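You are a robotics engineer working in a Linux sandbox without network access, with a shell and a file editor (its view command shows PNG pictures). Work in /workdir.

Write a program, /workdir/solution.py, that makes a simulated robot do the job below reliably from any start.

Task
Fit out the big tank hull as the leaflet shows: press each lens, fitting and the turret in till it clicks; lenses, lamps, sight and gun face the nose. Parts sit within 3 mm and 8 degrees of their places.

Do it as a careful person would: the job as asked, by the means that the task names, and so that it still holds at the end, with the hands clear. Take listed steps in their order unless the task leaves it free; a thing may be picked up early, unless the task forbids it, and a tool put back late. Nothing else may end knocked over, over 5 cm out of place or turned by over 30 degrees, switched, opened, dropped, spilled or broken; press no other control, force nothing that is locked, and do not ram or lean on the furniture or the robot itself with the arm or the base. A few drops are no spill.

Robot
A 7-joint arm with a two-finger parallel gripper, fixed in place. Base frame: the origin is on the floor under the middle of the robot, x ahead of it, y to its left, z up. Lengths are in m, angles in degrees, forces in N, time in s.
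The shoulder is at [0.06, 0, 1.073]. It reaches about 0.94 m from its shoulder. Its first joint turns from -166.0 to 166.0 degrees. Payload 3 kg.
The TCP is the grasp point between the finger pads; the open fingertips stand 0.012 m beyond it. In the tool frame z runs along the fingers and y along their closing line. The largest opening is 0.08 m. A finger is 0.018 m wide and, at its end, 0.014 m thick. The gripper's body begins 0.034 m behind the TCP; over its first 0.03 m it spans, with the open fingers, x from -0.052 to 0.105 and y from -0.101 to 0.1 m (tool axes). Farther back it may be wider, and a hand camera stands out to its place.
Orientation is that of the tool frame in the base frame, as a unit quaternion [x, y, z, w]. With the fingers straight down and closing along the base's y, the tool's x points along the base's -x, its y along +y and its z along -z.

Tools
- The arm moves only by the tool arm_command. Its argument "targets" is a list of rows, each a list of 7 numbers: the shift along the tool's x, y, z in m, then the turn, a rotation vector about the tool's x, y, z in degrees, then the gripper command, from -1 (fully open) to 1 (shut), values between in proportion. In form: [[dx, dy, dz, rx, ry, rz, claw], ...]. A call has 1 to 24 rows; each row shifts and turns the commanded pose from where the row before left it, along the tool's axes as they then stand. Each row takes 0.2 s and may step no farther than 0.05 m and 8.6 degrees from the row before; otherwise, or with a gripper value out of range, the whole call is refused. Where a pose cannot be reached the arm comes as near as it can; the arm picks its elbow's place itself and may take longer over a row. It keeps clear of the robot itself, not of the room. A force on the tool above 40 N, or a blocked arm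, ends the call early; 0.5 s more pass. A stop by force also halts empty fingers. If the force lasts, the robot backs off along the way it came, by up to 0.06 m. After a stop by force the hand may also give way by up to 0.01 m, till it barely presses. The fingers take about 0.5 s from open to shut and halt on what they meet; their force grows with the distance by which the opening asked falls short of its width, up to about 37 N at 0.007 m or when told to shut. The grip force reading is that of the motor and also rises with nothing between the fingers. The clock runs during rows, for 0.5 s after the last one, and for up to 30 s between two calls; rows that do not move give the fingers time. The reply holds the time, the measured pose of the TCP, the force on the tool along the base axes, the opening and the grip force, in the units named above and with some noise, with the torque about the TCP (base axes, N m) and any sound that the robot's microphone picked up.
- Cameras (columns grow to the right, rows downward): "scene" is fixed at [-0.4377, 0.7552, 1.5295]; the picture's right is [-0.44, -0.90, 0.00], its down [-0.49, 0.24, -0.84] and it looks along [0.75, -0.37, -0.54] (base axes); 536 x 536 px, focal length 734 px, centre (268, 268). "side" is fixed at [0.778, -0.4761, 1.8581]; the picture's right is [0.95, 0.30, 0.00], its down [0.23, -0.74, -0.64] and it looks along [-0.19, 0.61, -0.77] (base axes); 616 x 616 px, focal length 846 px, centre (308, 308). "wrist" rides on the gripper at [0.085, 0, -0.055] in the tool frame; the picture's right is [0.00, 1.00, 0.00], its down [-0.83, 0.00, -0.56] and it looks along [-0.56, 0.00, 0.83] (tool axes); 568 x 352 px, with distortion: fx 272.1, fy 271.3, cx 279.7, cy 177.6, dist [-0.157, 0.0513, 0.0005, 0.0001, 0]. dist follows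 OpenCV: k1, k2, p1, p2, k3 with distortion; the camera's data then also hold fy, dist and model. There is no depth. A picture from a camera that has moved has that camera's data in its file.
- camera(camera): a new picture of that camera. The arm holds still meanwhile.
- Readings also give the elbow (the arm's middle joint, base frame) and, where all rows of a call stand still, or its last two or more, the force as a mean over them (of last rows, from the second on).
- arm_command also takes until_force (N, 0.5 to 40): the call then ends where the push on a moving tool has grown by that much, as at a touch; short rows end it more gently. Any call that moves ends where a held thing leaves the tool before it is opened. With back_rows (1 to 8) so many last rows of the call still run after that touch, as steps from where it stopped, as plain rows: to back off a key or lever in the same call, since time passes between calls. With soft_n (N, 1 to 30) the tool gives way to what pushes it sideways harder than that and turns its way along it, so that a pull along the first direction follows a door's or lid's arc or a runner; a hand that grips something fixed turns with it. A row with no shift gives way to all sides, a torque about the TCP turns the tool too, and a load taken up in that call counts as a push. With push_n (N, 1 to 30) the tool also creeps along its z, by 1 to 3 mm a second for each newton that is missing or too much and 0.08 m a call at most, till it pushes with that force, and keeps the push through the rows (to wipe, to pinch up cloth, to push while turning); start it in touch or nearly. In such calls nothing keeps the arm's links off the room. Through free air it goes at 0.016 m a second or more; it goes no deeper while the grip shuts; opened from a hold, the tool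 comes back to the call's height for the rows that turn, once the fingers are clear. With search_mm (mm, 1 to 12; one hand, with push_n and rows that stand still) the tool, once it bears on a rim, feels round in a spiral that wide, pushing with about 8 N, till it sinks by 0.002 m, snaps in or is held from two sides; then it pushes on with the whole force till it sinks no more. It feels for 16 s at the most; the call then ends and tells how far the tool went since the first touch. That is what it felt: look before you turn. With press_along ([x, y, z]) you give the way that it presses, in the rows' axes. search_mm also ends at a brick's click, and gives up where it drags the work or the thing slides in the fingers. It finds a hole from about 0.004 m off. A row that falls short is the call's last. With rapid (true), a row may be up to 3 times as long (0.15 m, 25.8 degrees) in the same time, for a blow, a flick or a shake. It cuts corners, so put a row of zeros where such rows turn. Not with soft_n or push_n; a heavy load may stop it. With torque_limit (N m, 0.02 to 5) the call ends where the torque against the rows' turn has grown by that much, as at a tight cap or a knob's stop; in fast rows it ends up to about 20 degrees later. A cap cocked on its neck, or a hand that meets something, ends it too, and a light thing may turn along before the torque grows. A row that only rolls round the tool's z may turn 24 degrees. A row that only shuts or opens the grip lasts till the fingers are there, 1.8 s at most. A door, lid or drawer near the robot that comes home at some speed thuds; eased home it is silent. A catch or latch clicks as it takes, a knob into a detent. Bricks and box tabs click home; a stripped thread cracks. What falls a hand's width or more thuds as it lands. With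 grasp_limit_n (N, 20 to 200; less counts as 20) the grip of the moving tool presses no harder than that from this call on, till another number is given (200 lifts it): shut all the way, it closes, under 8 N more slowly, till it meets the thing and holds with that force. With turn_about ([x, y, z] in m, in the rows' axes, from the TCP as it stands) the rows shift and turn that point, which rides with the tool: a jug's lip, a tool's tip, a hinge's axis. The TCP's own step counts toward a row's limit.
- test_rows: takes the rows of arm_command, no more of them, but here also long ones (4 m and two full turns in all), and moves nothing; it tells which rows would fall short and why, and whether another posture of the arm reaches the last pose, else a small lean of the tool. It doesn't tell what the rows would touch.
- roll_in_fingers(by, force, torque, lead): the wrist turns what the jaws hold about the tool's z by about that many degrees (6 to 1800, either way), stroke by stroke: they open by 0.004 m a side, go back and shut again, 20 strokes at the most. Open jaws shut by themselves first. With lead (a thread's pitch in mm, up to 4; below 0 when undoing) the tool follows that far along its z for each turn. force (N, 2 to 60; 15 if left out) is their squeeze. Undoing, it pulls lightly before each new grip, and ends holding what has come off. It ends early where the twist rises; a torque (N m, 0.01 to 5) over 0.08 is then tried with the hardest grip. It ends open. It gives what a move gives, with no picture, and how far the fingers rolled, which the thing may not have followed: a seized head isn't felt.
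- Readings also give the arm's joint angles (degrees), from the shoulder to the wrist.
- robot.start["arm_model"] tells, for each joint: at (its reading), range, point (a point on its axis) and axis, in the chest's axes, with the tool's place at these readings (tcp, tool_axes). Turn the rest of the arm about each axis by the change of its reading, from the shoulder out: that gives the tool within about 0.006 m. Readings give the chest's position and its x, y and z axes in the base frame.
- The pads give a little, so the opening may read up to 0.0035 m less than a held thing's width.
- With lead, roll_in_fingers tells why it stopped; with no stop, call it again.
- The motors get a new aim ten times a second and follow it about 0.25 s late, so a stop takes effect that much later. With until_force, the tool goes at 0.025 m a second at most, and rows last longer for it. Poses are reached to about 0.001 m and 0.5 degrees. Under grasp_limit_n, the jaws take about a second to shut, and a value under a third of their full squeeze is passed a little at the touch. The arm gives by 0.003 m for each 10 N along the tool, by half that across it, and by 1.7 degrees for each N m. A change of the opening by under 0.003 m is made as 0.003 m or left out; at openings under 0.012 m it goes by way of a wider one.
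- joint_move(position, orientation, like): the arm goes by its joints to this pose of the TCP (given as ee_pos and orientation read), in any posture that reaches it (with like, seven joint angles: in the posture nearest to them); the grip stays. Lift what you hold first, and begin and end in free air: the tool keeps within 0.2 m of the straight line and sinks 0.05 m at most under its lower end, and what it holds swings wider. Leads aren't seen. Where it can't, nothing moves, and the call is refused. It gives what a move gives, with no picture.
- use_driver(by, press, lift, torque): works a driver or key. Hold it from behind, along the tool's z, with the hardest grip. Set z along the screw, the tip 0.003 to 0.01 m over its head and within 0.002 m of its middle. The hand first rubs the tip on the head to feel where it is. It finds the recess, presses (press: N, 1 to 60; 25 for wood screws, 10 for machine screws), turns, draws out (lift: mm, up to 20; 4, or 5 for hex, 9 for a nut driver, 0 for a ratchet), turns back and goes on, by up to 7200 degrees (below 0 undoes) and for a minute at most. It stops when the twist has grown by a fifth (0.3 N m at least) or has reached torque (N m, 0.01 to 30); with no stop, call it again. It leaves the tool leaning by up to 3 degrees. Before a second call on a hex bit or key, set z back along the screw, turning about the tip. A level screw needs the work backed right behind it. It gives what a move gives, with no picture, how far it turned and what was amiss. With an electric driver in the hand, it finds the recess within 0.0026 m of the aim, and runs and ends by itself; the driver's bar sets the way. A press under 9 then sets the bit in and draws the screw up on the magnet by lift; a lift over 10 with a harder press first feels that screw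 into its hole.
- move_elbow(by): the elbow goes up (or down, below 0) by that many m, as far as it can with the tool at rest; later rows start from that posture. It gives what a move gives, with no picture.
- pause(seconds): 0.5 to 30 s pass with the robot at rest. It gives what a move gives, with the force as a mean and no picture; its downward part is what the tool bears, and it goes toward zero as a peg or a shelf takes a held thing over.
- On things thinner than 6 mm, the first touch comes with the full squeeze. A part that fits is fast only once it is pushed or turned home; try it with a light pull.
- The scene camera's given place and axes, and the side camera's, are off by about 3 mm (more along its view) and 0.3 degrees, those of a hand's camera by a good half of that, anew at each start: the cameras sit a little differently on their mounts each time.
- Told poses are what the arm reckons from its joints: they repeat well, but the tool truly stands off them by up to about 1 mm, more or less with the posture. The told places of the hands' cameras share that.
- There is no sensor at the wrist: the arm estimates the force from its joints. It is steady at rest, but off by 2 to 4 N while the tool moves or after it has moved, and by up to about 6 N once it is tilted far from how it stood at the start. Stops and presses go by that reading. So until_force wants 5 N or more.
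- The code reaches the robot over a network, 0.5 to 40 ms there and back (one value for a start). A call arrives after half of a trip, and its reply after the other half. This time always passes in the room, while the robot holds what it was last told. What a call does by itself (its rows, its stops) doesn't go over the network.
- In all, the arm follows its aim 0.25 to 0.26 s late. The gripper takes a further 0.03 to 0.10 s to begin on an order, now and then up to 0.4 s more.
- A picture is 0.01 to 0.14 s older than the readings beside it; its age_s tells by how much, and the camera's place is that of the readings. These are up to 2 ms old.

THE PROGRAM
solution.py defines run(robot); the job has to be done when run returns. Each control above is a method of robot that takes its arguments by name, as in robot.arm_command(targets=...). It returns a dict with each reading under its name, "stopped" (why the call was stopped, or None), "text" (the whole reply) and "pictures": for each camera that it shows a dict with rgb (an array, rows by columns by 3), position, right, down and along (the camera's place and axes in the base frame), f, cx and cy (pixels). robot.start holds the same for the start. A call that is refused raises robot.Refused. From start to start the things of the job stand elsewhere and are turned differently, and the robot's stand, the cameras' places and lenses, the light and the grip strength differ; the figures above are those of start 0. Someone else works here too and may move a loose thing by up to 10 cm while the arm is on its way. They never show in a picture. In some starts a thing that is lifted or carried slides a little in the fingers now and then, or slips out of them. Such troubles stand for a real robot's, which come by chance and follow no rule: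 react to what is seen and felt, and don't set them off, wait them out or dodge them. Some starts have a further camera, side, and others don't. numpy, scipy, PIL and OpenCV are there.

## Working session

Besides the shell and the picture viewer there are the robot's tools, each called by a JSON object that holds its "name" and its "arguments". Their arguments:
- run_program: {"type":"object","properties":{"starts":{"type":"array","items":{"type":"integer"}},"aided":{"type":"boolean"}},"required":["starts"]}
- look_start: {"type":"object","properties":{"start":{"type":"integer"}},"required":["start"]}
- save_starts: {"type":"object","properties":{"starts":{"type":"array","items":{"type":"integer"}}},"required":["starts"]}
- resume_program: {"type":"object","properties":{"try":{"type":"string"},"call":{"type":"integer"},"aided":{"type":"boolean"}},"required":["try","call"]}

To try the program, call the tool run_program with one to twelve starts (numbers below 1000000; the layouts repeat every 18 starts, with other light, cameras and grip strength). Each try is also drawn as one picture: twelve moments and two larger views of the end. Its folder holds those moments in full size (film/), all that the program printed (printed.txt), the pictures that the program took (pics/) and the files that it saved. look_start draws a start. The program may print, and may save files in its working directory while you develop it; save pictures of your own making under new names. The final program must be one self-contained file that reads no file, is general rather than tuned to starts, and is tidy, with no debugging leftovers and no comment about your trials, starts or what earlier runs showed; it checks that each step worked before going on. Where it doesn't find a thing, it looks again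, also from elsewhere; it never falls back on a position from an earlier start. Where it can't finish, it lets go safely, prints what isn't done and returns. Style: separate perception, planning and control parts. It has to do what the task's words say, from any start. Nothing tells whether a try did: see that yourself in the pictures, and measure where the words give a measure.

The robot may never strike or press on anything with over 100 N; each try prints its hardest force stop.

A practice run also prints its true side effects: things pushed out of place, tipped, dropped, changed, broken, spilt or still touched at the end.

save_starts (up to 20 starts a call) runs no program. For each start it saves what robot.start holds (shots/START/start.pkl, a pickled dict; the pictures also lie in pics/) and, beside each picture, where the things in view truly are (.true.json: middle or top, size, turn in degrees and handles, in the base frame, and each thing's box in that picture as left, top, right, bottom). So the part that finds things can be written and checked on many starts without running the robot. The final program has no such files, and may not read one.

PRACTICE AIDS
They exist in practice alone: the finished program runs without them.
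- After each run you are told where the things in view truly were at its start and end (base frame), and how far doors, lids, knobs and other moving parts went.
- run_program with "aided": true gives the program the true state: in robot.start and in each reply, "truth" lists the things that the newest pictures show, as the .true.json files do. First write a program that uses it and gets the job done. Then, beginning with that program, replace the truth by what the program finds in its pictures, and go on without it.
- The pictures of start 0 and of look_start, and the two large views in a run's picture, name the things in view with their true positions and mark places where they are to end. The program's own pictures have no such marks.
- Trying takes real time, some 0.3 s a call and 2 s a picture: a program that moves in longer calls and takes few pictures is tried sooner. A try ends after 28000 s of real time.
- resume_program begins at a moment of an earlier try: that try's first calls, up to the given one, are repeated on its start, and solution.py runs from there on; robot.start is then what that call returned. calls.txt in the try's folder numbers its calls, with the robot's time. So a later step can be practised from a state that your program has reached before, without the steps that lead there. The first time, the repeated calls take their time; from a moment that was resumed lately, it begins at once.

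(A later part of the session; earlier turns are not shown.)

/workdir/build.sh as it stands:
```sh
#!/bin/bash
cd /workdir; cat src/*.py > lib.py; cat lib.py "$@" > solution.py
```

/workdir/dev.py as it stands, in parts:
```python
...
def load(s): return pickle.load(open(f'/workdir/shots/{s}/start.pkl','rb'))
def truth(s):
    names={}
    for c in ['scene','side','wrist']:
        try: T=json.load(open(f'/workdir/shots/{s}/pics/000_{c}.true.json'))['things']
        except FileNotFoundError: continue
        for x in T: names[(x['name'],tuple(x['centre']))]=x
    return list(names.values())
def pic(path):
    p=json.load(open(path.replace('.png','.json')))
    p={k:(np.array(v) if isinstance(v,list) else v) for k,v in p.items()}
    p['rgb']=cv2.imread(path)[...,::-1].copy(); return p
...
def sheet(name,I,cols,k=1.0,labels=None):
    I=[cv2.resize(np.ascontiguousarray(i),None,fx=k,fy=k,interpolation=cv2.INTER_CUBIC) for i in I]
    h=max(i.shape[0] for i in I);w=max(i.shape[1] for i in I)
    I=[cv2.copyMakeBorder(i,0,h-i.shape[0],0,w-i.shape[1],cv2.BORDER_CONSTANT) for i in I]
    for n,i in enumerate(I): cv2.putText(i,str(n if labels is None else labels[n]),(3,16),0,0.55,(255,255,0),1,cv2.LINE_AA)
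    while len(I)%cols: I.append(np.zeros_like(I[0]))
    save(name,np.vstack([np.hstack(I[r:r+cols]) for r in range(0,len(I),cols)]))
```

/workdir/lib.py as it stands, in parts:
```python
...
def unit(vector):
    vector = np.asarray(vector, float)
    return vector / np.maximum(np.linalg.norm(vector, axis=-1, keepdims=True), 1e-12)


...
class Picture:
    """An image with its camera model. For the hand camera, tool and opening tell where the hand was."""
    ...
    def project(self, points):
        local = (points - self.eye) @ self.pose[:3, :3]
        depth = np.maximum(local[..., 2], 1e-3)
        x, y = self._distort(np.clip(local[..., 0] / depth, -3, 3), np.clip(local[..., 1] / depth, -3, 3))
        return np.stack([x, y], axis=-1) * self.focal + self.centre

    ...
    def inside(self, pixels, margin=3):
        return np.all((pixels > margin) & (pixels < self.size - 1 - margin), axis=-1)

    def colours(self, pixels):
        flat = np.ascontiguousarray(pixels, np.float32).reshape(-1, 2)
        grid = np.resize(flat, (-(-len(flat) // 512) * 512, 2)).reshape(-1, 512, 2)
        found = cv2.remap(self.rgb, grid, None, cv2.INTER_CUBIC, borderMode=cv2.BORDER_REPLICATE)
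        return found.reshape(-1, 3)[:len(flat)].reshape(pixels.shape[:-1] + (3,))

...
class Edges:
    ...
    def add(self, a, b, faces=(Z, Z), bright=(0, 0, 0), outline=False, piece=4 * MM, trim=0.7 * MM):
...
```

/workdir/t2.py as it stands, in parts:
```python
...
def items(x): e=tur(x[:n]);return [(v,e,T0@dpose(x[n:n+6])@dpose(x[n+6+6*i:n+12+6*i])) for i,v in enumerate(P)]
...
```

```bash
cd /workdir && cat runs/010_start8/printed.txt | cut -c1-330 && ls runs/010_start8/pics | head -100 | tr '\n' ' ' && head -30 runs/010_start8/calls.txt | cut -c1-200
```

```text
hull [505.32 319.42 741.2    0.31  -0.16 -49.78] 0.8848314606741573
== lens [276.13 399.82 745.13  -0.     0.   -56.07] 0.7307692307692307
grip [-0.13  0.61 -0.47  0.07 -0.22 -0.04] F [1.4, -0.6, 0.2] w 0.0151 32.3 {'mean force': [1.36, -0.58, 0.22]}
held change [-0.    0.34  0.15 -0.25 -0.02  0.01] 0.8 10
base [505.15 319.14 741.34   0.29  -0.12 -49.77] 0.8360655737704918 183
-0.2/0 0.9/-0 1.8/-0 2.3/-0 2.8/2 2.9/5 2.9/8 3.0/10 3.0/12 3.1/15 3.8/17 3.8/18 3.9/20 3.9/22 3.9/23 4.0/25 4.1/27 4.2/30 4.2/32
end [-0.93  0.15  4.18 -0.18 -0.5  -0.45] F [-3.2, -8.2, 32.1] w 0.0151 31.9 {}
base [504.98 319.55 741.22   0.21  -0.05 -49.84] 0.8722222222222222 180
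seat [-0.03  0.15 -3.71 -0.2  -0.05  0.19] 0.8461538461538461
== lamp [237.95 464.55 745.53   0.    -0.01 -67.84] 0.8928571428571429
grip [ 1.05 -0.06  0.03  0.11  0.03  0.14] F [0.6, -2.4, 0.8] w 0.013 31.7 {'mean force': [0.4, -2.23, 1.05]}
held change [ 0.    0.57  0.13  0.51 -0.01  0.01] 0.8888888888888888 9
base [505.38 319.28 741.55   0.29  -0.12 -49.84] 0.8775510204081632 147
0.1/0 1.0/-0 2.1/-0 2.8/1 2.9/5 2.8/5 2.9/8 3.0/10 3.0/13 3.1/16 3.8/18 3.8/19 3.8/21 3.8/24 3.8/26 3.8/29 3.9/32
end [-0.02 -0.05  3.87 -0.2   0.08 -0.24] F [-7.6, -7.5, 31.9] w 0.0133 32.1 {}
base [505.63 319.54 741.35   0.29  -0.09 -49.71] 0.7318840579710145 138
seat [-0.05 -0.14 -3.96  0.14 -0.11  0.06] 0.9642857142857143
== locker [345.65 440.16 744.65   0.02  -0.01 -56.93] 1.0
grip [ 0.04 -0.53  0.35  0.04 -0.09  0.19] F [1.8, -0.6, -0.6] w 0.0112 32.1 {'mean force': [1.82, -0.76, -0.6]}
held change [-0.11  0.25  0.15  1.2  -0.04 -0.08] 0.95 20
base [505.38 319.02 741.47   0.26  -0.12 -49.74] 0.79 200
0.3/-0 1.2/-1 2.4/-1 3.1/1 3.1/4 3.1/6 3.1/8 3.3/6 3.4/11 3.5/13 4.0/14 4.1/18 4.1/21 4.1/22 4.1/25 4.1/27 4.1/30 4.1/31
end [-0.58  0.36  4.06 -0.07 -0.62  0.16] F [-4.5, -7.7, 31.3] w 0.0112 32.4 {}
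base [504.96 319.15 740.97   0.22  -0.06 -49.72] 0.70995670995671 231
seat [-0.27 -0.17 -1.98 -0.03 -0.16 -0.3 ] 0.8536585365853658
== grille [303.23 513.65 744.87   0.04  -0.03 -64.85] 1.0
grip [ 0.27  0.19  0.77 -0.05  0.27 -0.14] F [0.5, -1.5, 1.3] w 0.0252 31.9 {'mean force': [0.46, -1.51, 1.3]}
held change [ 0.04  0.28 -0.26  0.36  0.1  -0.06] 0.9310344827586207 29
base [505.13 319.06 741.1    0.13  -0.05 -49.56] 0.6293103448275862 232
0.3/-0 0.9/1 2.3/0 2.6/2 2.6/2 2.6/4 2.7/6 2.7/8 2.8/10 2.8/12 2.8/14 2.9/17 3.5/18 3.5/21 3.5/24 3.5/26 3.5/26 3.5/28 3.5/30 3.5/32
end [-0.89  0.25  3.51 -0.08 -0.39  0.04] F [-7.6, -9.0, 32.1] w 0.0252 31.3 {}
base [505.1  319.4  740.99   0.2    0.06 -49.5 ] 0.5796460176991151 226
seat [-0.02  0.22 -2.31  0.26 -0.21 -0.09] 0.8723404255319149
== drum [416.34 487.07 745.9   -0.     0.01 -54.36] 0.9
grip [ 0.22  0.45 -0.4  -0.1   0.32  0.01] F [1.4, -1.6, 0.2] w 0.0295 32.2 {'mean force': [1.42, -1.61, 0.22]}
held change [ 0.   -0.75  0.71 -0.33 -0.04  0.03] 0.9 20
base [504.74 319.25 741.37   0.3   -0.01 -49.62] 0.6861702127659575 188
-0.0/1 1.1/1 1.2/4 1.3/6 1.3/8 1.3/10 1.3/12 1.4/14 1.4/16 2.0/16 2.0/17 2.1/19 2.8/20 2.8/22 2.8/24 2.8/26 2.8/28 2.9/29 2.9/31
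end [-0.21  0.08  2.88 -0.28  0.08  0.  ] F [-7.9, -9.8, 31.3] w 0.0295 31.8 {}
base [505.3  319.82 741.09   0.37  -0.02 -49.58] 0.5698924731182796 186
seat [-0.11 -0.01 -3.17  0.04 -0.04 -0.2 ] 0.8
== drum [744.61 262.65 745.49  -0.01  -0.02 -60.14] 0.92
grip [ 0.34  1.12  1.69 -0.26 -0.01 -0.39] F [1.4, -1.3, -0.2] w 0.0158 32.1 {'mean force': [1.49, -1.23, 0.28]}
held change [ 0.62  0.08  0.65 -0.04 -0.19  0.03] 0.8235294117647058 34
base [505.14 319.68 741.52   0.2    0.04 -49.67] 0.6133333333333333 225
0.9/-1 1.7/-1 1.8/1 1.8/4 1.9/6 1.9/8 1.9/10 2.0/12 2.0/12 2.0/14 2.0/16 2.1/18 2.9/18 2.9/20 2.9/21 3.0/23 3.0/25 3.1/27 3.0/29 3.1/31
end [ 0.2  -0.73  3.12 -0.05  0.36 -0.12] F [-9.0, -7.5, 30.8] w 0.0158 31.8 {}
base [502.54 317.15 741.71   0.11  -0.   -49.77] 0.5673076923076923 208
seat [ 0.13 -0.09 -1.56  0.08  0.09  0.2 ] 0.9
== turret [780.39 153.65 745.54   0.02  -0.01 -55.05] 0.8962264150943396
grip [ 0.22  0.34  0.24 -0.29  0.17 -0.07] F [2.3, -1.0, 0.7] w 0.0547 31.9 {'mean force': [2.24, -0.97, 0.66]}
held change [ 0.14 -0.56  0.15 -0.35  0.15  0.17] 0.8085106382978723 94
base [502.17 317.27 741.21   0.17   0.03 -49.71] 0.38526912181303113 353
-0.5/0 1.2/-0 2.5/-0 3.7/0 3.7/-0 5.2/0 6.5/0 7.9/0 8.4/0 8.4/3 8.5/6 8.5/6 8.5/8 8.6/10 8.6/12 8.7/15 8.7/16 8.8/19 9.7/19 9.7/22 9.7/25 9.7/27 9.8/30 9.8/31
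end [ 0.02 -0.26  9.8  -0.06 -0.53 -0.06] F [-8.1, -7.1, 30.8] w 0.0547 32.1 {}
base [502.08 317.58 741.38   0.18  -0.   -49.8 ] 0.5300859598853869 349
seat [-0.07 -0.15 -9.67 -0.12  0.28  0.08] 0.8867924528301887
== cupola [376.2  555.98 744.87  -0.     0.   -60.  ] 0.7708333333333334
grip [ 0.18 -0.11 -0.13  0.44  0.12 -0.16] F [1.5, -1.7, 0.2] w 0.018 32.1 {'mean force': [1.5, -1.6, 0.17]}
held change [-0.01 -0.2   0.18 -0.43  0.02 -0.  ] 0.6470588235294118 34
base [495.04 311.86 782.19   0.19   0.31 -49.86] 0.78125 96
0.1/0 1.1/-0 2.4/0 3.3/0 4.5/0 4.7/0 5.4/0 5.6/3 5.7/4 5.7/7 5.6/9 5.6/12 5.7/14 5.7/16 6.9/17 6.9/18 6.9/21 6.9/23 6.9/26 6.9/28 6.9/30 7.0/32
end [-0.27 -0.15  6.99 -0.01 -0.59 -0.05] F [-9.2, -9.0, 31.8] w 0.018 32.1 {}
base [495.34 311.97 782.05   0.21   0.31 -49.76] 0.8333333333333334 96
seat [-0.01  0.   -7.11 -0.05 -0.05  0.  ] 0.7708333333333334
== sight [636.38  40.62 745.16   0.02  -0.01 -60.07] 1.0
grip [ 0.39  0.08  0.66 -0.08 -0.12  0.28] F [0.9, -0.1, 0.2] w 0.013 31.9 {'mean force': [0.96, -0.13, 0.17]}
held change [ 0.    0.15  0.01 -0.01  0.01 -0.  ] 1.0 10
base [495.24 312.06 782.21   0.2    0.32 -49.67] 0.7804878048780488 82
0.9/1 1.7/1 2.2/4 2.2/4 2.4/6 2.4/8 2.4/11 2.5/13 2.5/15 2.6/18 3.5/18 3.5/20 3.5/22 3.5/24 3.5/27 3.5/29 3.5/31
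end [-0.1  -0.04  3.51  0.15 -0.05  0.07] F [-7.2, -6.8, 31.2] w 0.013 32.5 {}
base [495.33 312.06 782.05   0.22   0.32 -49.64] 0.6966292134831461 89
seat [-0.02 -0.09 -3.48  0.25 -0.   -0.  ] 0.875
000_scene.json 000_scene.png 000_side.json 000_side.png 000_wrist.json 000_wrist.png 003_wrist.json 003_wrist.png 007_wrist.json 007_wrist.png 015_wrist.json 015_wrist.png 039_wrist.json 039_wrist.png 042_wrist.json 042_wrist.png 047_wrist.json 047_wrist.png 055_wrist.json 055_wrist.png 076_wrist.json 076_wrist.png 080_wrist.json 080_wrist.png 085_wrist.json 085_wrist.png 093_wrist.json 093_wrist.png 115_wrist.json 115_wrist.png 119_wrist.json 119_wrist.png 123_wrist.json 123_wrist.png 132_wrist.json 132_wrist.png 156_wrist.json 156_wrist.png 160_wrist.json 160_wrist.png 164_wrist.json 164_wrist.png 172_wrist.json 172_wrist.png 195_wrist.json 195_wrist.png 199_wrist.json 199_wrist.png 203_wrist.json 203_wrist.png 211_wrist.json 211_wrist.png 235_wrist.json 235_wrist.png 238_wrist.json 238_wrist.png 243_wrist.json 243_wrist.png 250_wrist.json 250_wrist.png 278_wrist.json 278_wrist.png 282_wrist.json 282_wrist.png 286_wrist.json 286_wrist.png 293_wrist.json 293_wrist.png 319_wrist.json 319_wrist.png 322_wrist.json 322_wrist.png 326_wrist.json 326_wrist.png 334_wrist.json 334_wrist.png 354_wrist.json 354_wrist.png 357_wrist.json 357_wrist.png 360_wrist.json 360_wrist.png 362_wrist.json 362_wrist.png 365_wrist.json 365_wrist.png 1 2.7 s arm_command
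2 3.6 s arm_command
3 3.6 s camera
4 5.6 s arm_command
5 6.5 s arm_command
6 6.5 s camera
7 7.2 s arm_command
8 8.0 s arm_command
9 8.9 s arm_command
10 10.0 s arm_command
11 11.5 s arm_command
12 12.2 s arm_command
13 12.2 s camera
14 13.0 s arm_command
15 13.7 s arm_command
16 14.4 s arm_command
17 15.2 s arm_command
18 15.9 s arm_command
19 16.6 s arm_command
20 17.3 s arm_command
21 18.0 s arm_command
22 18.7 s arm_command
23 19.5 s arm_command
24 20.2 s arm_command
25 20.9 s arm_command
26 21.6 s arm_command
27 22.3 s arm_command
28 23.0 s arm_command
29 23.8 s arm_command
30 24.5 s arm_command
```

View /workdir/runs/010_start8/film.png

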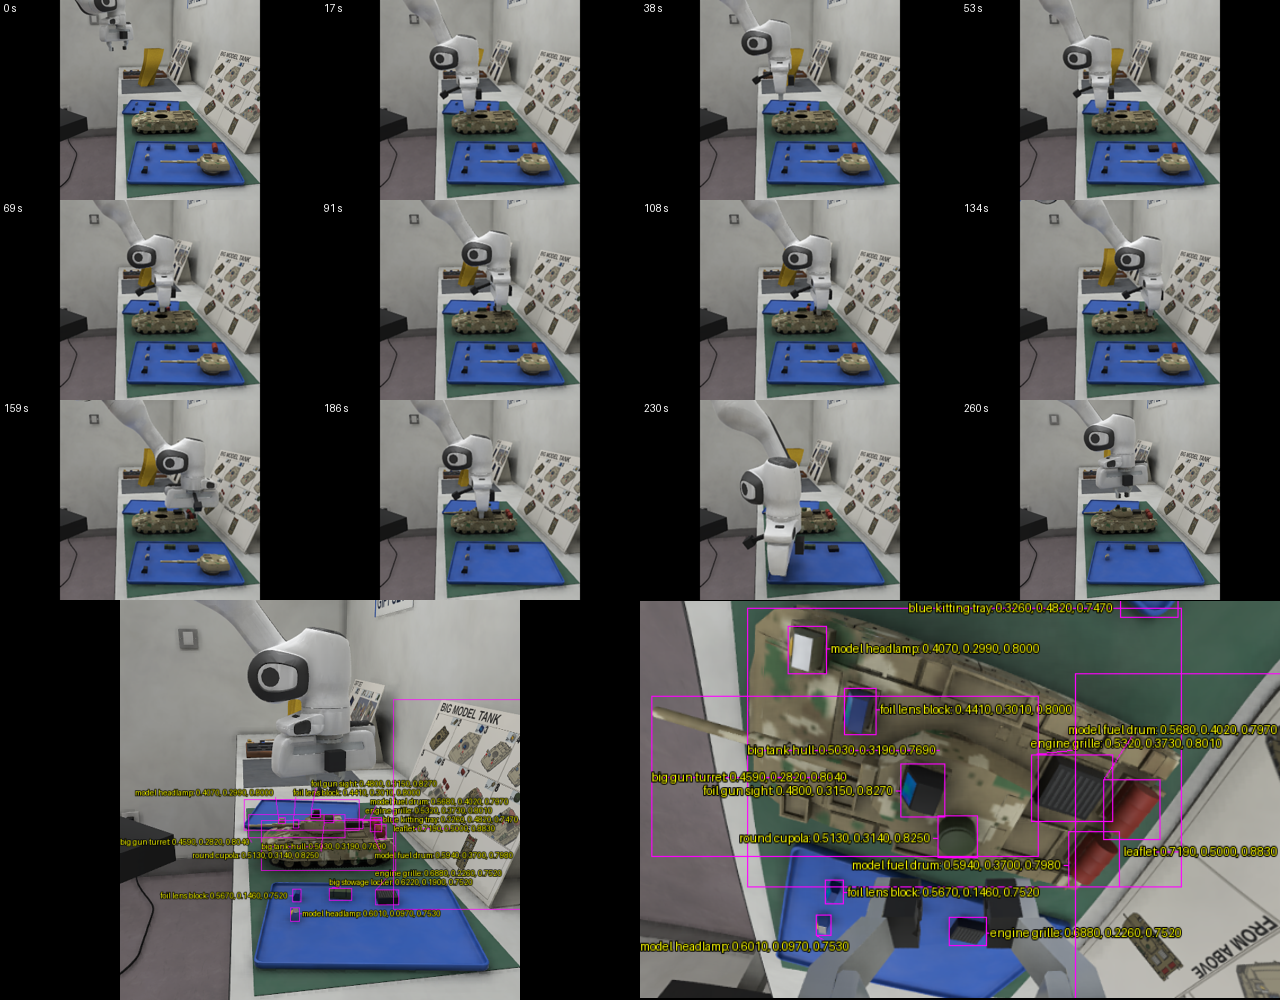

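```bash
cd /workdir && python -c "
import dev
ns=[93,115,119,132,156,160,172,199,211,238,250,282]
I=[dev.pic('runs/010_start8/pics/%03d_wrist.png'%n)['rgb'] for n in ns]
dev.sheet('a',I,3,0.8,ns)"
```

```text
(no output)
```

View /workdir/v/a.png

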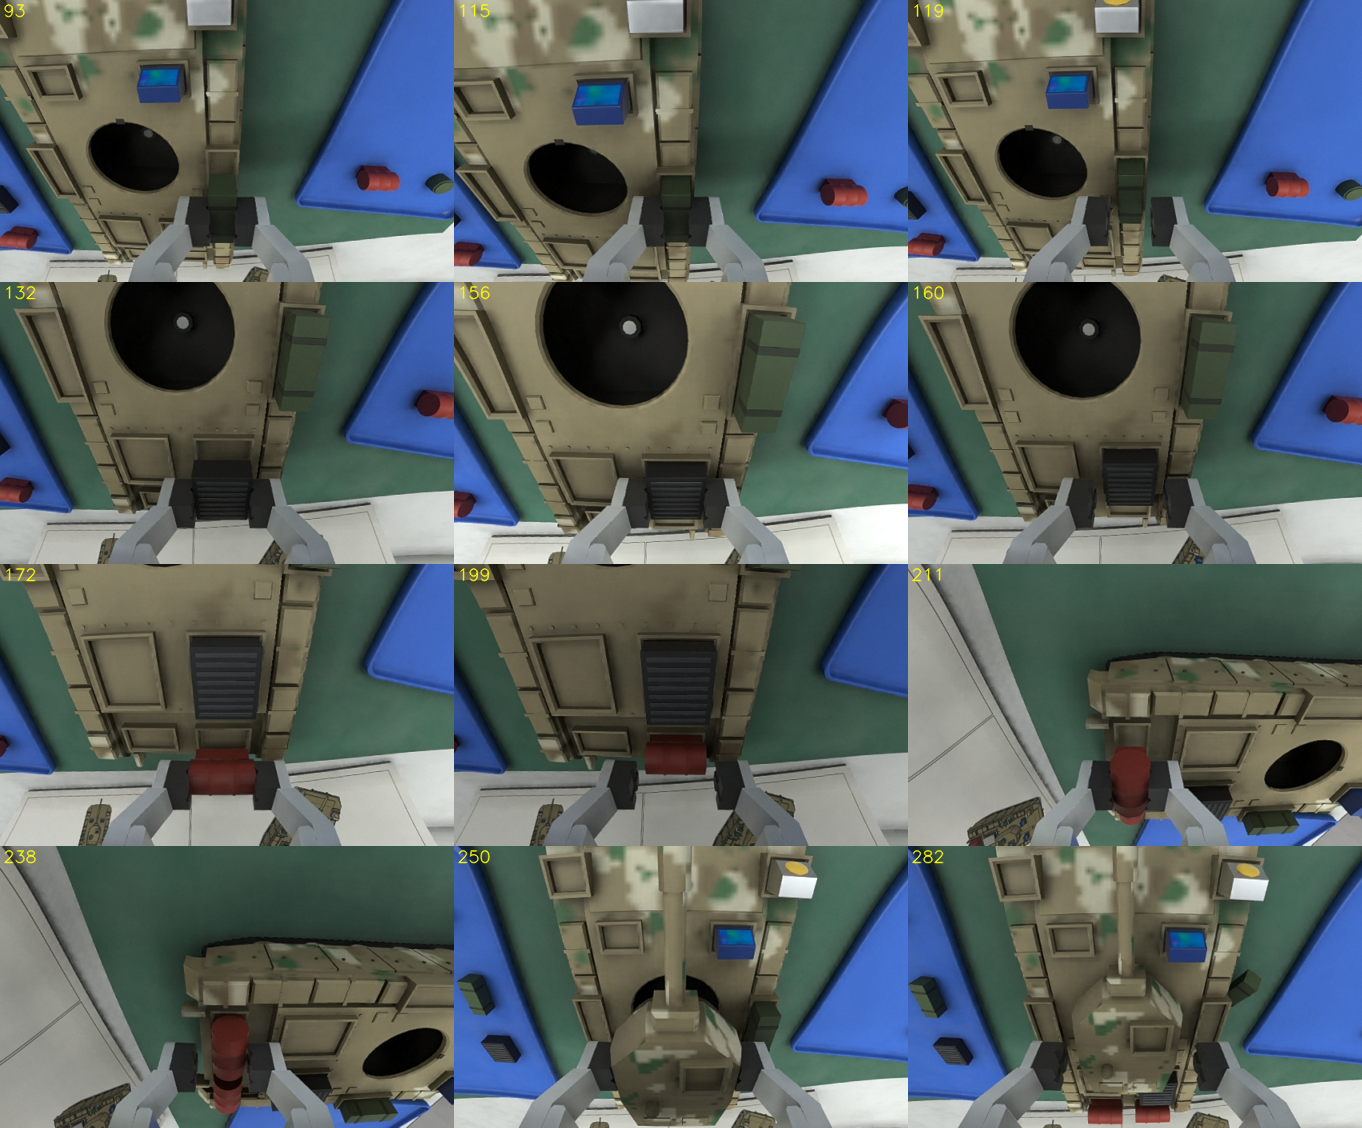

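```bash
cd /workdir && cat > x3.py <<'EOF'
import re
def run(robot):
    print(robot.start.keys())
    seen=set()
    def step(dz,claw=1,**kw):
        o=robot.arm_command(targets=[[0,0,dz,0,0,0,claw]],**kw)
        for l in o['text'].split('\n'):
            k=re.sub(r'[-\d.]+','#',l)
            if k not in seen: seen.add(k);print('   NEW',l[:200])
        for k in o:
            if k not in seen: seen.add(k);print('   KEY',k,str(o[k])[:100])
        return o
    out=[]
    for k in range(40):
        o=step(.001 if k>3 else .002);out.append('%.1f/%.0f'%(o['ee_pos'][2]*1e3,o['contact_force'][2]))
        if o['contact_force'][2]>36 or o['stopped']: break
    print(' '.join(out));out=[]
    for k in range(30):
        o=step(-.001);out.append('%.1f/%.1f'%(o['ee_pos'][2]*1e3,o['contact_force'][2]))
    print(' '.join(out))
    robot.camera(camera='wrist');robot.camera(camera='scene')
EOF
./build.sh x3.py
```

```text
(no output)
```

{"name": "resume_program", "arguments": {"try": "010_start8", "call": 12}}

```text
start 8: the program ran to its end; ended at 54 s after 60 calls; force stops 1, the hardest at 41 N; side effects: big lens is still touched; picture: runs/011_start8/film.png
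truly, at the start (base frame, m): big tank hull middle [0.505, 0.32, 0.769], turned -50.0 degrees; foil lens block middle [0.275, 0.4, 0.752], turned -56.0 degrees; foil lens block middle [0.567, 0.146, 0.752], turned -61.0 degrees; model headlamp middle [0.238, 0.465, 0.753], turned -68.0 degrees; model headlamp middle [0.601, 0.097, 0.753], turned -45.0 degrees; big stowage locker middle [0.345, 0.441, 0.752], turned -57.0 degrees; big stowage locker middle [0.622, 0.19, 0.752], turned -59.0 degrees; engine grille middle [0.302, 0.514, 0.752], turned -65.0 degrees; engine grille middle [0.688, 0.226, 0.752], turned -51.0 degrees; model fuel drum middle [0.416, 0.488, 0.756], turned -54.0 degrees; model fuel drum middle [0.744, 0.264, 0.756], turned -60.0 degrees; big gun turret middle [0.741, 0.127, 0.767], turned -55.0 degrees; foil gun sight middle [0.636, 0.042, 0.753], turned -60.0 degrees; round cupola middle [0.375, 0.557, 0.751], turned -60.0 degrees; blue kitting tray middle [0.326, 0.482, 0.747], turned -60.0 degrees
truly, at the end (base frame, m): big tank hull middle [0.506, 0.321, 0.769], turned -50.0 degrees; foil lens block middle [0.445, 0.303, 0.83], turned -50.0 degrees; foil lens block middle [0.567, 0.146, 0.752], turned -61.0 degrees; model headlamp middle [0.238, 0.465, 0.753], turned -68.0 degrees; model headlamp middle [0.601, 0.097, 0.753], turned -45.0 degrees; big stowage locker middle [0.345, 0.441, 0.752], turned -57.0 degrees; big stowage locker middle [0.622, 0.19, 0.752], turned -59.0 degrees; engine grille middle [0.302, 0.514, 0.752], turned -65.0 degrees; engine grille middle [0.688, 0.226, 0.752], turned -51.0 degrees; model fuel drum middle [0.416, 0.488, 0.756], turned -54.0 degrees; model fuel drum middle [0.744, 0.264, 0.756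], turned -60.0 degrees; big gun turret middle [0.741, 0.127, 0.767], turned -55.0 degrees; foil gun sight middle [0.636, 0.042, 0.753], turned -60.0 degrees; round cupola middle [0.375, 0.557, 0.751], turned -60.0 degrees; blue kitting tray middle [0.326, 0.482, 0.747], turned -60.0 degrees; blue kitting tray middle [0.69, 0.153, 0.747], turned -55.0 degrees
dict_keys(['stopped', 'text', 't', 'ee_pos', 'orientation', 'contact_force', 'wrist_torque', 'opening', 'finger_force', 'joint angles', 'elbow', "joints allow a turn about the tool's z of", 'chest position', 'chest axes', 'pictures', 'arm_model'])
   NEW t: 12.9
   NEW ee_pos: [0.4453, 0.3026, 0.8238]
   NEW orientation: [-0.343, 0.939, 0.0, 0.005]
   NEW contact_force: [1.4, -1.4, -1.1]
   NEW wrist_torque: [0.04, 0.24, -0.1]
   NEW opening: 0.0151
   NEW finger_force: 31.8
   NEW joint angles: [56.4, 18.2, -16.5, 139.2, 12.5, 23.3, -10.8]
   NEW elbow: [0.176, 0.132, 1.3491]
   NEW joints allow a turn about the tool's z of: [160.0, -250.0]
   NEW chest position: [-0.0001, -0.0001, 1.0729]
   NEW chest axes: [[1.0, 0.0, 0.0], [0.0, 1.0, 0.0], [0.0, 0.0, 1.0]]
   KEY stopped None
   KEY text t: 12.9
ee_pos: [0.4453, 0.3026, 0.8238]
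orientation: [-0.343, 0.939, 0.0, 0.005]
contact_force: [1.
   KEY t 12.9
   KEY ee_pos [0.4453, 0.3026, 0.8238]
   KEY orientation [-0.343, 0.939, 0.0, 0.005]
   KEY contact_force [1.4, -1.4, -1.1]
   KEY wrist_torque [0.04, 0.24, -0.1]
   KEY opening 0.0151
   KEY finger_force 31.8
   KEY joint angles [56.4, 18.2, -16.5, 139.2, 12.5, 23.3, -10.8]
   KEY elbow [0.176, 0.132, 1.3491]
   KEY joints allow a turn about the tool's z of [160.0, -250.0]
   KEY chest position [-0.0001, -0.0001, 1.0729]
   KEY chest axes [[1.0, 0.0, 0.0], [0.0, 1.0, 0.0], [0.0, 0.0, 1.0]]
   KEY pictures {}
   NEW heard: snap
   KEY heard snap
   NEW stops so far: 1, the hardest at 41 N
   NEW stopped in row 1: the force on the tool passed its limit at 41 N (the readings are from after the stop); the commanded pose is now the measured one
   KEY stops so far 1, the hardest at 41 N
   KEY stopped in row 1 the force on the tool passed its limit at 41 N (the readings are from after the stop); the commanded
823.8/-1 821.9/-1 819.6/-0 818.0/-0 816.6/-0 815.5/-0 814.5/-0 813.4/-0 812.3/-0 811.5/-1 811.1/1 811.1/2 811.1/4 811.1/7 811.0/9 811.0/12 811.0/14 809.5/12 809.5/18 809.5/19 809.4/23 809.4/24 809.3/26 809.2/29 809.1/29 809.1/32 809.0/34 809.1/4
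   NEW heard: pop
809.1/2.2 809.1/-0.3 809.1/-4.4 810.1/-6.3 813.6/-1.1 814.5/-0.8 815.6/-1.0 816.7/-1.4 817.8/-1.0 818.7/-0.9 819.8/-1.0 820.8/-0.8 821.6/-0.9 822.6/-0.9 823.7/-1.1 824.9/-0.9 825.6/-0.7 826.9/-0.4 827.8/-0.7 828.9/-0.2 830.0/-0.1 830.4/-0.4 831.4/-0.2 832.3/-0.1 833.2/0.0 834.2/-0.2 835.4/-0.1 836.4/0.0 837.4/0.1 838.4/0.0
```

```bash
cd /workdir && git add -A src build.sh dev.py >/dev/null 2>&1; git commit -qm "base library" ; cat > l1.py <<'EOF'
import dev,numpy as np
np.set_printoptions(suppress=True,precision=3,linewidth=200)
names=set()
for L in range(18):
    T={}
    for s in (L,L+18,L+36):
        for x in dev.truth(s): T[(x['name'],tuple(np.round(x['centre'][:2],2)))]=x
    T=list(T.values());names|={x['name'] for x in T}
    g=lambda k:[x for x in T if k in x['name']]
    h=g('hull')[0];c=np.array(h['centre'][:2]);lf=min(g('leaflet'),key=lambda x:np.linalg.norm(np.array(x['centre'][:2])-c))
    tr=g('tray');a=np.radians(lf['yaw']+90);f=np.array([np.cos(a),np.sin(a)]);l=np.array([-f[1],f[0]])
    loc=lambda x:'(%.0f %.0f %.0f)'%((np.array(x['centre'][:2])-c)@f*1e3,(np.array(x['centre'][:2])-c)@l*1e3,(x['yaw']-lf['yaw']+180)%360-180)
    print(L,'hull r %.2f z %.3f'%(np.linalg.norm(c-[.06,0]),h['foot_top_z'][0]),'dir',round(lf['yaw']+90),'az %.0f'%np.degrees(np.arctan2(c[1],c[0]-.06)),'hyaw %.0f'%((h['yaw']-lf['yaw']+180)%360-180),'leaf',loc(lf),lf['size'],'trays',*[loc(t) for t in tr],'tur',loc(g('turret')[0]),'drum',*[loc(t) for t in g('drum')])
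print(names)
print(lf)
EOF
python l1.py
```

```text
bash: git: command not found
Traceback (most recent call last):
  File "/workdir/l1.py", line 10, in <module>
    h=g('hull')[0];c=np.array(h['centre'][:2]);lf=min(g('leaflet'),key=lambda x:np.linalg.norm(np.array(x['centre'][:2])-c))
                                                  ~~~^^^^^^^^^^^^^^^^^^^^^^^^^^^^^^^^^^^^^^^^^^^^^^^^^^^^^^^^^^^^^^^^^^^^^^^
ValueError: min() iterable argument is empty
```

```bash
cd /workdir && cat > l1.py <<'EOF'
import dev,numpy as np,pickle
np.set_printoptions(suppress=True,precision=3,linewidth=200)
names=set();ALL={}
for L in range(18):
    T={}
    for s in range(L,58,18):
        for x in dev.truth(s): T[(x['name'],tuple(np.round(x['centre'][:2],2)))]=x
    T=list(T.values());names|={x['name'] for x in T};ALL[L]=T
    g=lambda k:[x for x in T if k in x['name']]
    h=g('hull')[0];c=np.array(h['centre'][:2]);lf=(g('leaflet') or [None])[0]
    tr=g('tray');y0=lf['yaw'] if lf else np.mean([t['yaw'] for t in tr]);a=np.radians(y0+90);f=np.array([np.cos(a),np.sin(a)]);l=np.array([-f[1],f[0]])
    loc=lambda x:'(%.0f %.0f %.0f)'%((np.array(x['centre'][:2])-c)@f*1e3,(np.array(x['centre'][:2])-c)@l*1e3,(x['yaw']-y0+180)%360-180)
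    print(L,len(T),'r %.2f z %.3f'%(np.linalg.norm(c-[.06,0]),h['foot_top_z'][0]),'dir',round(y0+90),'az %.0f'%np.degrees(np.arctan2(c[1],c[0]-.06)),'hyaw %.0f'%((h['yaw']-y0+180)%360-180),'leaf',lf and loc(lf),'trays',*[loc(t) for t in tr],'tur',loc(g('turret')[0]),'drum',*[loc(t) for t in g('drum')])
print(names)
print([x for x in ALL[8] if 'leaf' in x['name']])
pickle.dump(ALL,open('layouts.pkl','wb'))
EOF
python l1.py
```

```text
0 15 r 0.63 z 0.742 dir 25 az 35 hyaw 28 leaf None trays (-61 235 0) tur (143 -290 20) drum (19 195 6) (180 -159 15)
1 16 r 0.61 z 0.742 dir 44 az 27 hyaw 176 leaf None trays (49 214 -4) (15 -212 4) tur (45 -260 4) drum (127 169 2) (118 -145 -2)
2 15 r 0.64 z 0.742 dir 91 az 72 hyaw 9 leaf None trays (7 236 0) tur (23 -302 5) drum (87 197 6) (94 -186 0)
3 16 r 0.59 z 0.742 dir 48 az 22 hyaw -5 leaf (270 23 0) trays (-17 278 -2) tur (14 -292 5) drum (61 235 4) (85 -175 0)
4 15 r 0.68 z 0.742 dir 33 az 27 hyaw -179 leaf None trays (-50 226 0) tur (105 -257 17) drum (30 186 6) (151 -128 12)
5 15 r 0.68 z 0.742 dir 99 az 67 hyaw -4 leaf None trays (-22 223 0) tur (-44 -299 -16) drum (57 183 6) (63 -215 -21)
6 15 r 0.61 z 0.742 dir 6 az -20 hyaw 5 leaf None trays (63 259 0) tur (-12 -286 -7) drum (143 218 6) (81 -186 -12)
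7 15 r 0.71 z 0.742 dir 62 az 33 hyaw -23 leaf None trays (50 252 0) tur (-84 -315 -18) drum (129 213 6) (27 -236 -23)
8 16 r 0.55 z 0.742 dir 32 az 36 hyaw 8 leaf None trays (-64 233 -2) (66 -240 2) tur (95 -290 2) drum (15 190 4) (171 -176 -2)
9 17 r 0.70 z 0.742 dir 88 az 71 hyaw 14 leaf None trays (-6 239 4) (-4 -226 -4) tur (19 -278 -4) drum (75 204 10) (107 -174 -8) (107 -173 -8)
10 15 r 0.68 z 0.742 dir 51 az 27 hyaw -172 leaf None trays (18 257 0) tur (-47 -302 -6) drum (100 217 6) (45 -202 -11)
11 15 r 0.70 z 0.742 dir 41 az 29 hyaw 5 leaf None trays (2 230 0) tur (72 -254 10) drum (82 191 6) (132 -132 5)
12 15 r 0.68 z 0.742 dir 53 az 36 hyaw -24 leaf None trays (-18 235 0) tur (-45 -301 -10) drum (62 195 6) (53 -205 -15)
13 15 r 0.67 z 0.742 dir 29 az 31 hyaw -175 leaf None trays (-68 245 0) tur (103 -296 1) drum (13 204 6) (182 -184 -4)
14 15 r 0.67 z 0.742 dir 60 az 31 hyaw -14 leaf None trays (98 223 0) tur (-70 -291 -16) drum (179 183 6) (38 -208 -21)
15 15 r 0.65 z 0.742 dir 66 az 30 hyaw 160 leaf None trays (106 229 0) tur (-30 -256 -17) drum (186 189 6) (79 -175 -22)
16 15 r 0.61 z 0.742 dir 52 az 25 hyaw -8 leaf None trays (76 236 0) tur (-50 -317 -3) drum (156 195 6) (36 -212 -8)
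17 15 r 0.66 z 0.742 dir 41 az 31 hyaw 8 leaf None trays (-19 197 0) tur (70 -268 10) drum (60 157 6) (131 -146 5)
{'engine grille', 'big gun turret', 'round cupola', 'blue kitting tray', 'foil gun sight', 'leaflet', 'model headlamp', 'foil lens block', 'big stowage locker', 'model fuel drum', 'big tank hull'}
[]
```

```bash
cd /workdir && cat > o1.py <<'EOF'
import dev,pickle
from lib import *
ALL=pickle.load(open('layouts.pkl','rb'));I=[]
for L in range(18):
    h=[x for x in ALL[L] if 'hull' in x['name']][0];c=np.array([*h['centre'][:2],.741])
    best=None
    for s in range(L,58,18):
        for cam in ('side','scene'):
            p=Picture(dev.load(s)['pictures'][cam]);v=unit(p.eye-c);sc=v[2]-0.3*(v[:2]@unit(c[:2]))
            if best is None or sc>best[0]: best=(sc,p)
    p=best[1];f=unit([c[0]-.06,c[1],0]);l=np.cross(Z,f)
    u,v=np.meshgrid(np.arange(-150,150)*.0034,np.arange(-100,100)*.0034)
    P=c-u[...,None]*l-v[...,None]*f;px=p.project(P);im=p.colours(px)*p.inside(px)[...,None]
    im=np.clip(im,0,255).astype(np.uint8);r=np.linalg.norm(P[...,:2]-[.06,0],axis=-1);im[abs(r-.8)<.0015]=(255,255,0)
    I.append(im)
dev.sheet('a',I,4,1.2)
EOF
python o1.py
```

```text
(no output)
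```

View /workdir/v/a.png

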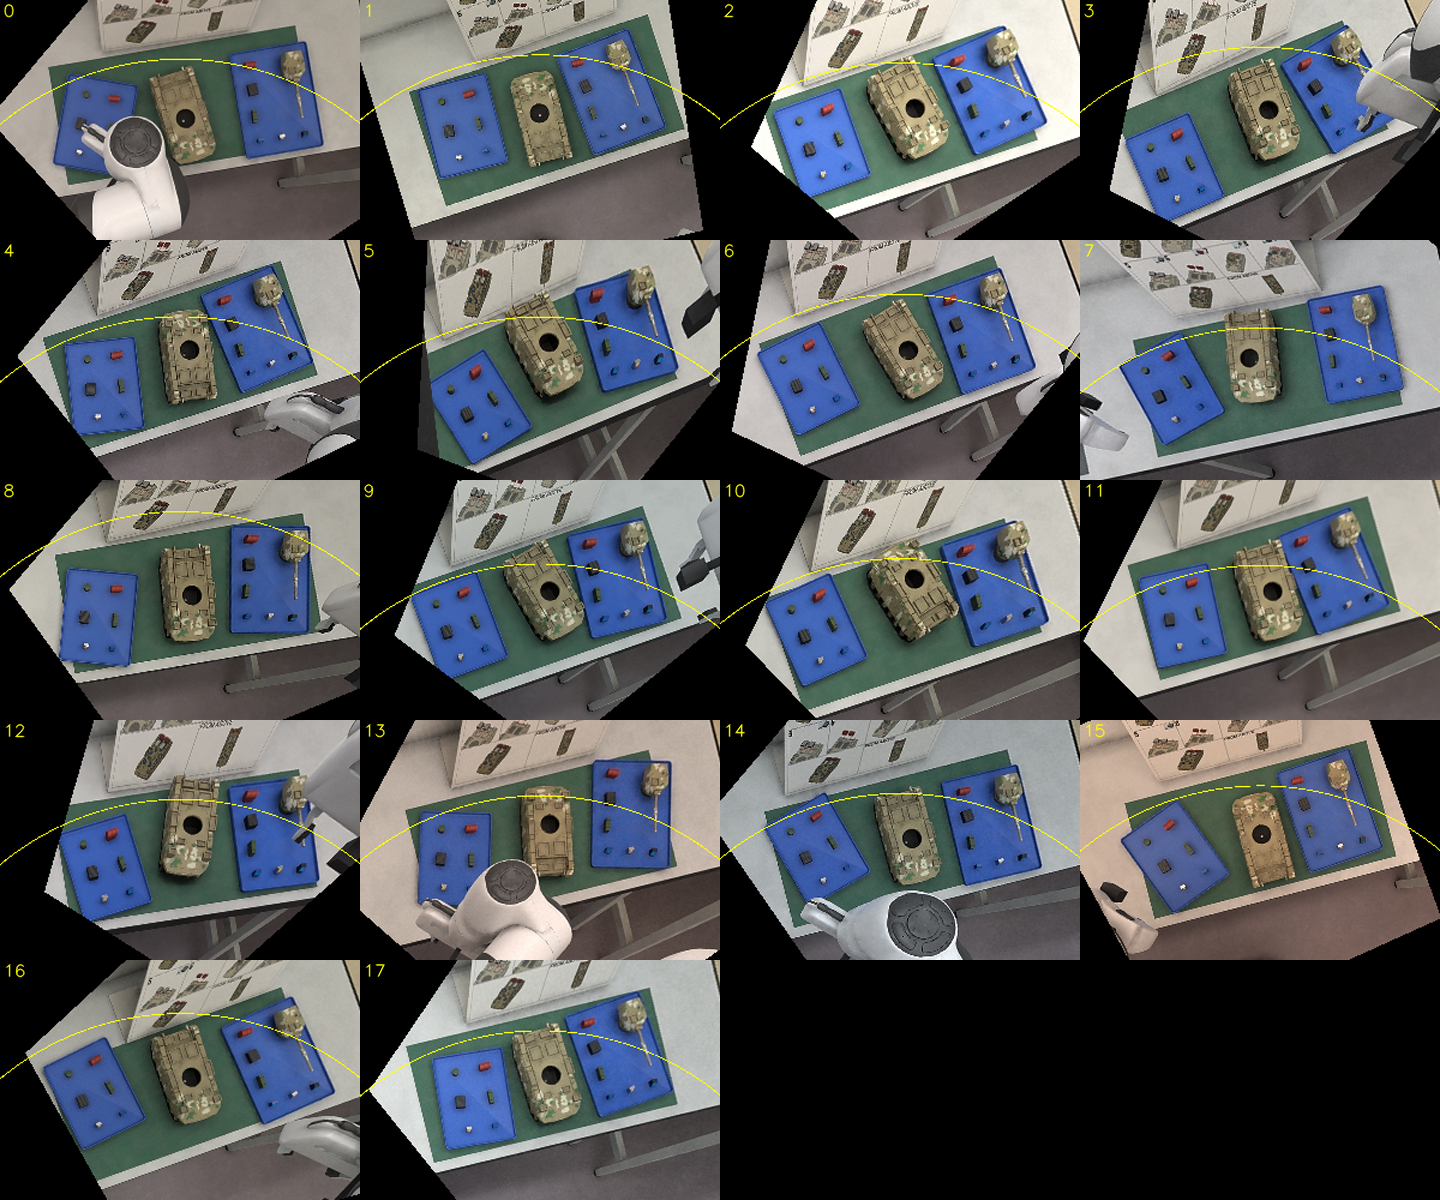

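```bash
cd /workdir && python - <<'EOF'
import dev,numpy as np
d=dev.load(8);m=d['arm_model'];print(type(m));print(m if not isinstance(m,dict) else {k:v for k,v in m.items()})
print(d['joint angles'],d['ee_pos'],d['orientation'])
import collections
P=np.array([dev.load(s)['ee_pos'] for s in range(58)]);print(P.min(0),P.max(0))
J=np.array([dev.load(s)['joint angles'] for s in range(58)]);print(J.min(0),J.max(0))
print(collections.Counter(tuple(dev.load(s)['chest position']) for s in range(58)))
print(np.round(np.linalg.norm(P[:,:2]-[.06,0],axis=1),2))
print(np.round(np.degrees(np.arctan2(P[:,1],P[:,0]-.06))))
EOF
nproc; free -g
```

```text
<class 'dict'>
{'at': [75.77, -9.86, 6.17, 137.13, 1.43, 52.73, 81.07], 'range': [[-164.0, 164.0], [-99.0, 99.0], [-164.0, 164.0], [6.0, 174.0], [-164.0, 164.0], [-33.0, 179.0], [-209.0, 119.0]], 'point': [[0.06, 0.0, 0.0], [0.06, 0.0, 0.0], [0.0467, -0.0524, 0.3113], [0.058, 0.0281, 0.3254], [0.1114, 0.3794, 0.1582], [0.1114, 0.3794, 0.1582], [0.125, 0.4663, 0.0511]], 'axis': [[0.0, 0.0, 1.0], [-0.9693, 0.2458, 0.0], [-0.0421, -0.1659, 0.9852], [-0.9897, 0.1417, -0.0184], [0.1237, 0.7856, -0.6063], [-0.9877, 0.1567, 0.0015], [-0.0016, -0.0006, -1.0]], 'slides': [False, False, False, False, False, False, False], 'tcp': [0.1248, 0.4662, -0.0489], 'tool_axes': [[-1.0, 0.0014, 0.0016], [0.0014, 1.0, -0.0006], [-0.0016, -0.0006, -1.0]]}
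[75.8, -9.9, 6.2, 137.1, 1.4, 52.7, 81.1] [0.1247, 0.4661, 1.0242] [0.001, 1.0, 0.0, -0.001]
[-0.1319 -0.2596  1.002 ] [0.5134 0.547  1.1098]
[-25.6 -45.  -21.8 121.5 -11.1  49.1 -35.6] [ 92.8   4.2  47.1 158.1  20.9  70.1 108.7]
Counter({(0.0, -0.0, 1.0731): 4, (-0.0, -0.0001, 1.073): 4, (-0.0001, -0.0001, 1.0729): 3, (0.0001, 0.0, 1.0731): 3, (-0.0, -0.0001, 1.0731): 2, (-0.0001, -0.0001, 1.073): 2, (0.0, 0.0002, 1.073): 2, (0.0001, 0.0001, 1.073): 2, (0.0001, -0.0, 1.073): 2, (-0.0, -0.0001, 1.0729): 2, (-0.0, -0.0, 1.073): 2, (-0.0001, 0.0002, 1.073): 2, (0.0001, 0.0001, 1.0729): 2, (-0.0001, 0.0, 1.073): 2, (0.0001, 0.0, 1.0729): 2, (0.0002, 0.0001, 1.073): 2, (-0.0001, -0.0001, 1.0731): 1, (-0.0001, 0.0001, 1.0729): 1, (0.0001, -0.0001, 1.0729): 1, (-0.0, 0.0003, 1.0728): 1, (-0.0001, -0.0, 1.0731): 1, (-0.0001, 0.0002, 1.0729): 1, (0.0002, 0.0, 1.073): 1, (-0.0, 0.0001, 1.0728): 1, (0.0001, -0.0001, 1.073): 1, (0.0001, -0.0001, 1.0731): 1, (-0.0002, -0.0002, 1.0732): 1, (0.0001, 0.0001, 1.0731): 1, (-0.0, 0.0001, 1.0729): 1, (0.0, 0.0002, 1.0729): 1, (-0.0001, 0.0001, 1.073): 1, (-0.0, -0.0, 1.0729): 1, (-0.0001, -0.0, 1.0732): 1, (0.0, 0.0003, 1.0729): 1, (-0.0, 0.0001, 1.0731): 1, (0.0002, 0.0002, 1.0728): 1})
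[0.42 0.44 0.4  0.34 0.52 0.43 0.4  0.38 0.47 0.55 0.52 0.52 0.38 0.51
 0.33 0.4  0.44 0.44 0.5  0.48 0.48 0.47 0.36 0.45 0.43 0.47 0.35 0.52
 0.48 0.43 0.45 0.42 0.45 0.43 0.44 0.4  0.44 0.45 0.5  0.5  0.43 0.39
 0.37 0.36 0.35 0.43 0.45 0.45 0.44 0.46 0.31 0.53 0.35 0.44 0.47 0.38
 0.43 0.36]
[-14.  71. 100.   4.  47.  42.   4. -13.  82.  93.  48.  58.  27.  60.
   9. -14.  37.  -2.  55.  23.  86.  42.  -3. 107.  10.  51. -10.  57.
  26. -12.  66.  82.  63.  29.   6.   9.  -9. -23. 112.  34.  15.  85.
 -45.  79.  18.  67.  -5.  -8.  50.  51.  -1.  61.  17.  77.  28.  66.
  36. -10.]
2
               total        used        free      shared  buff/cache   available
Mem:               3           0           3           0           0           3
Swap:              0           0           0
```

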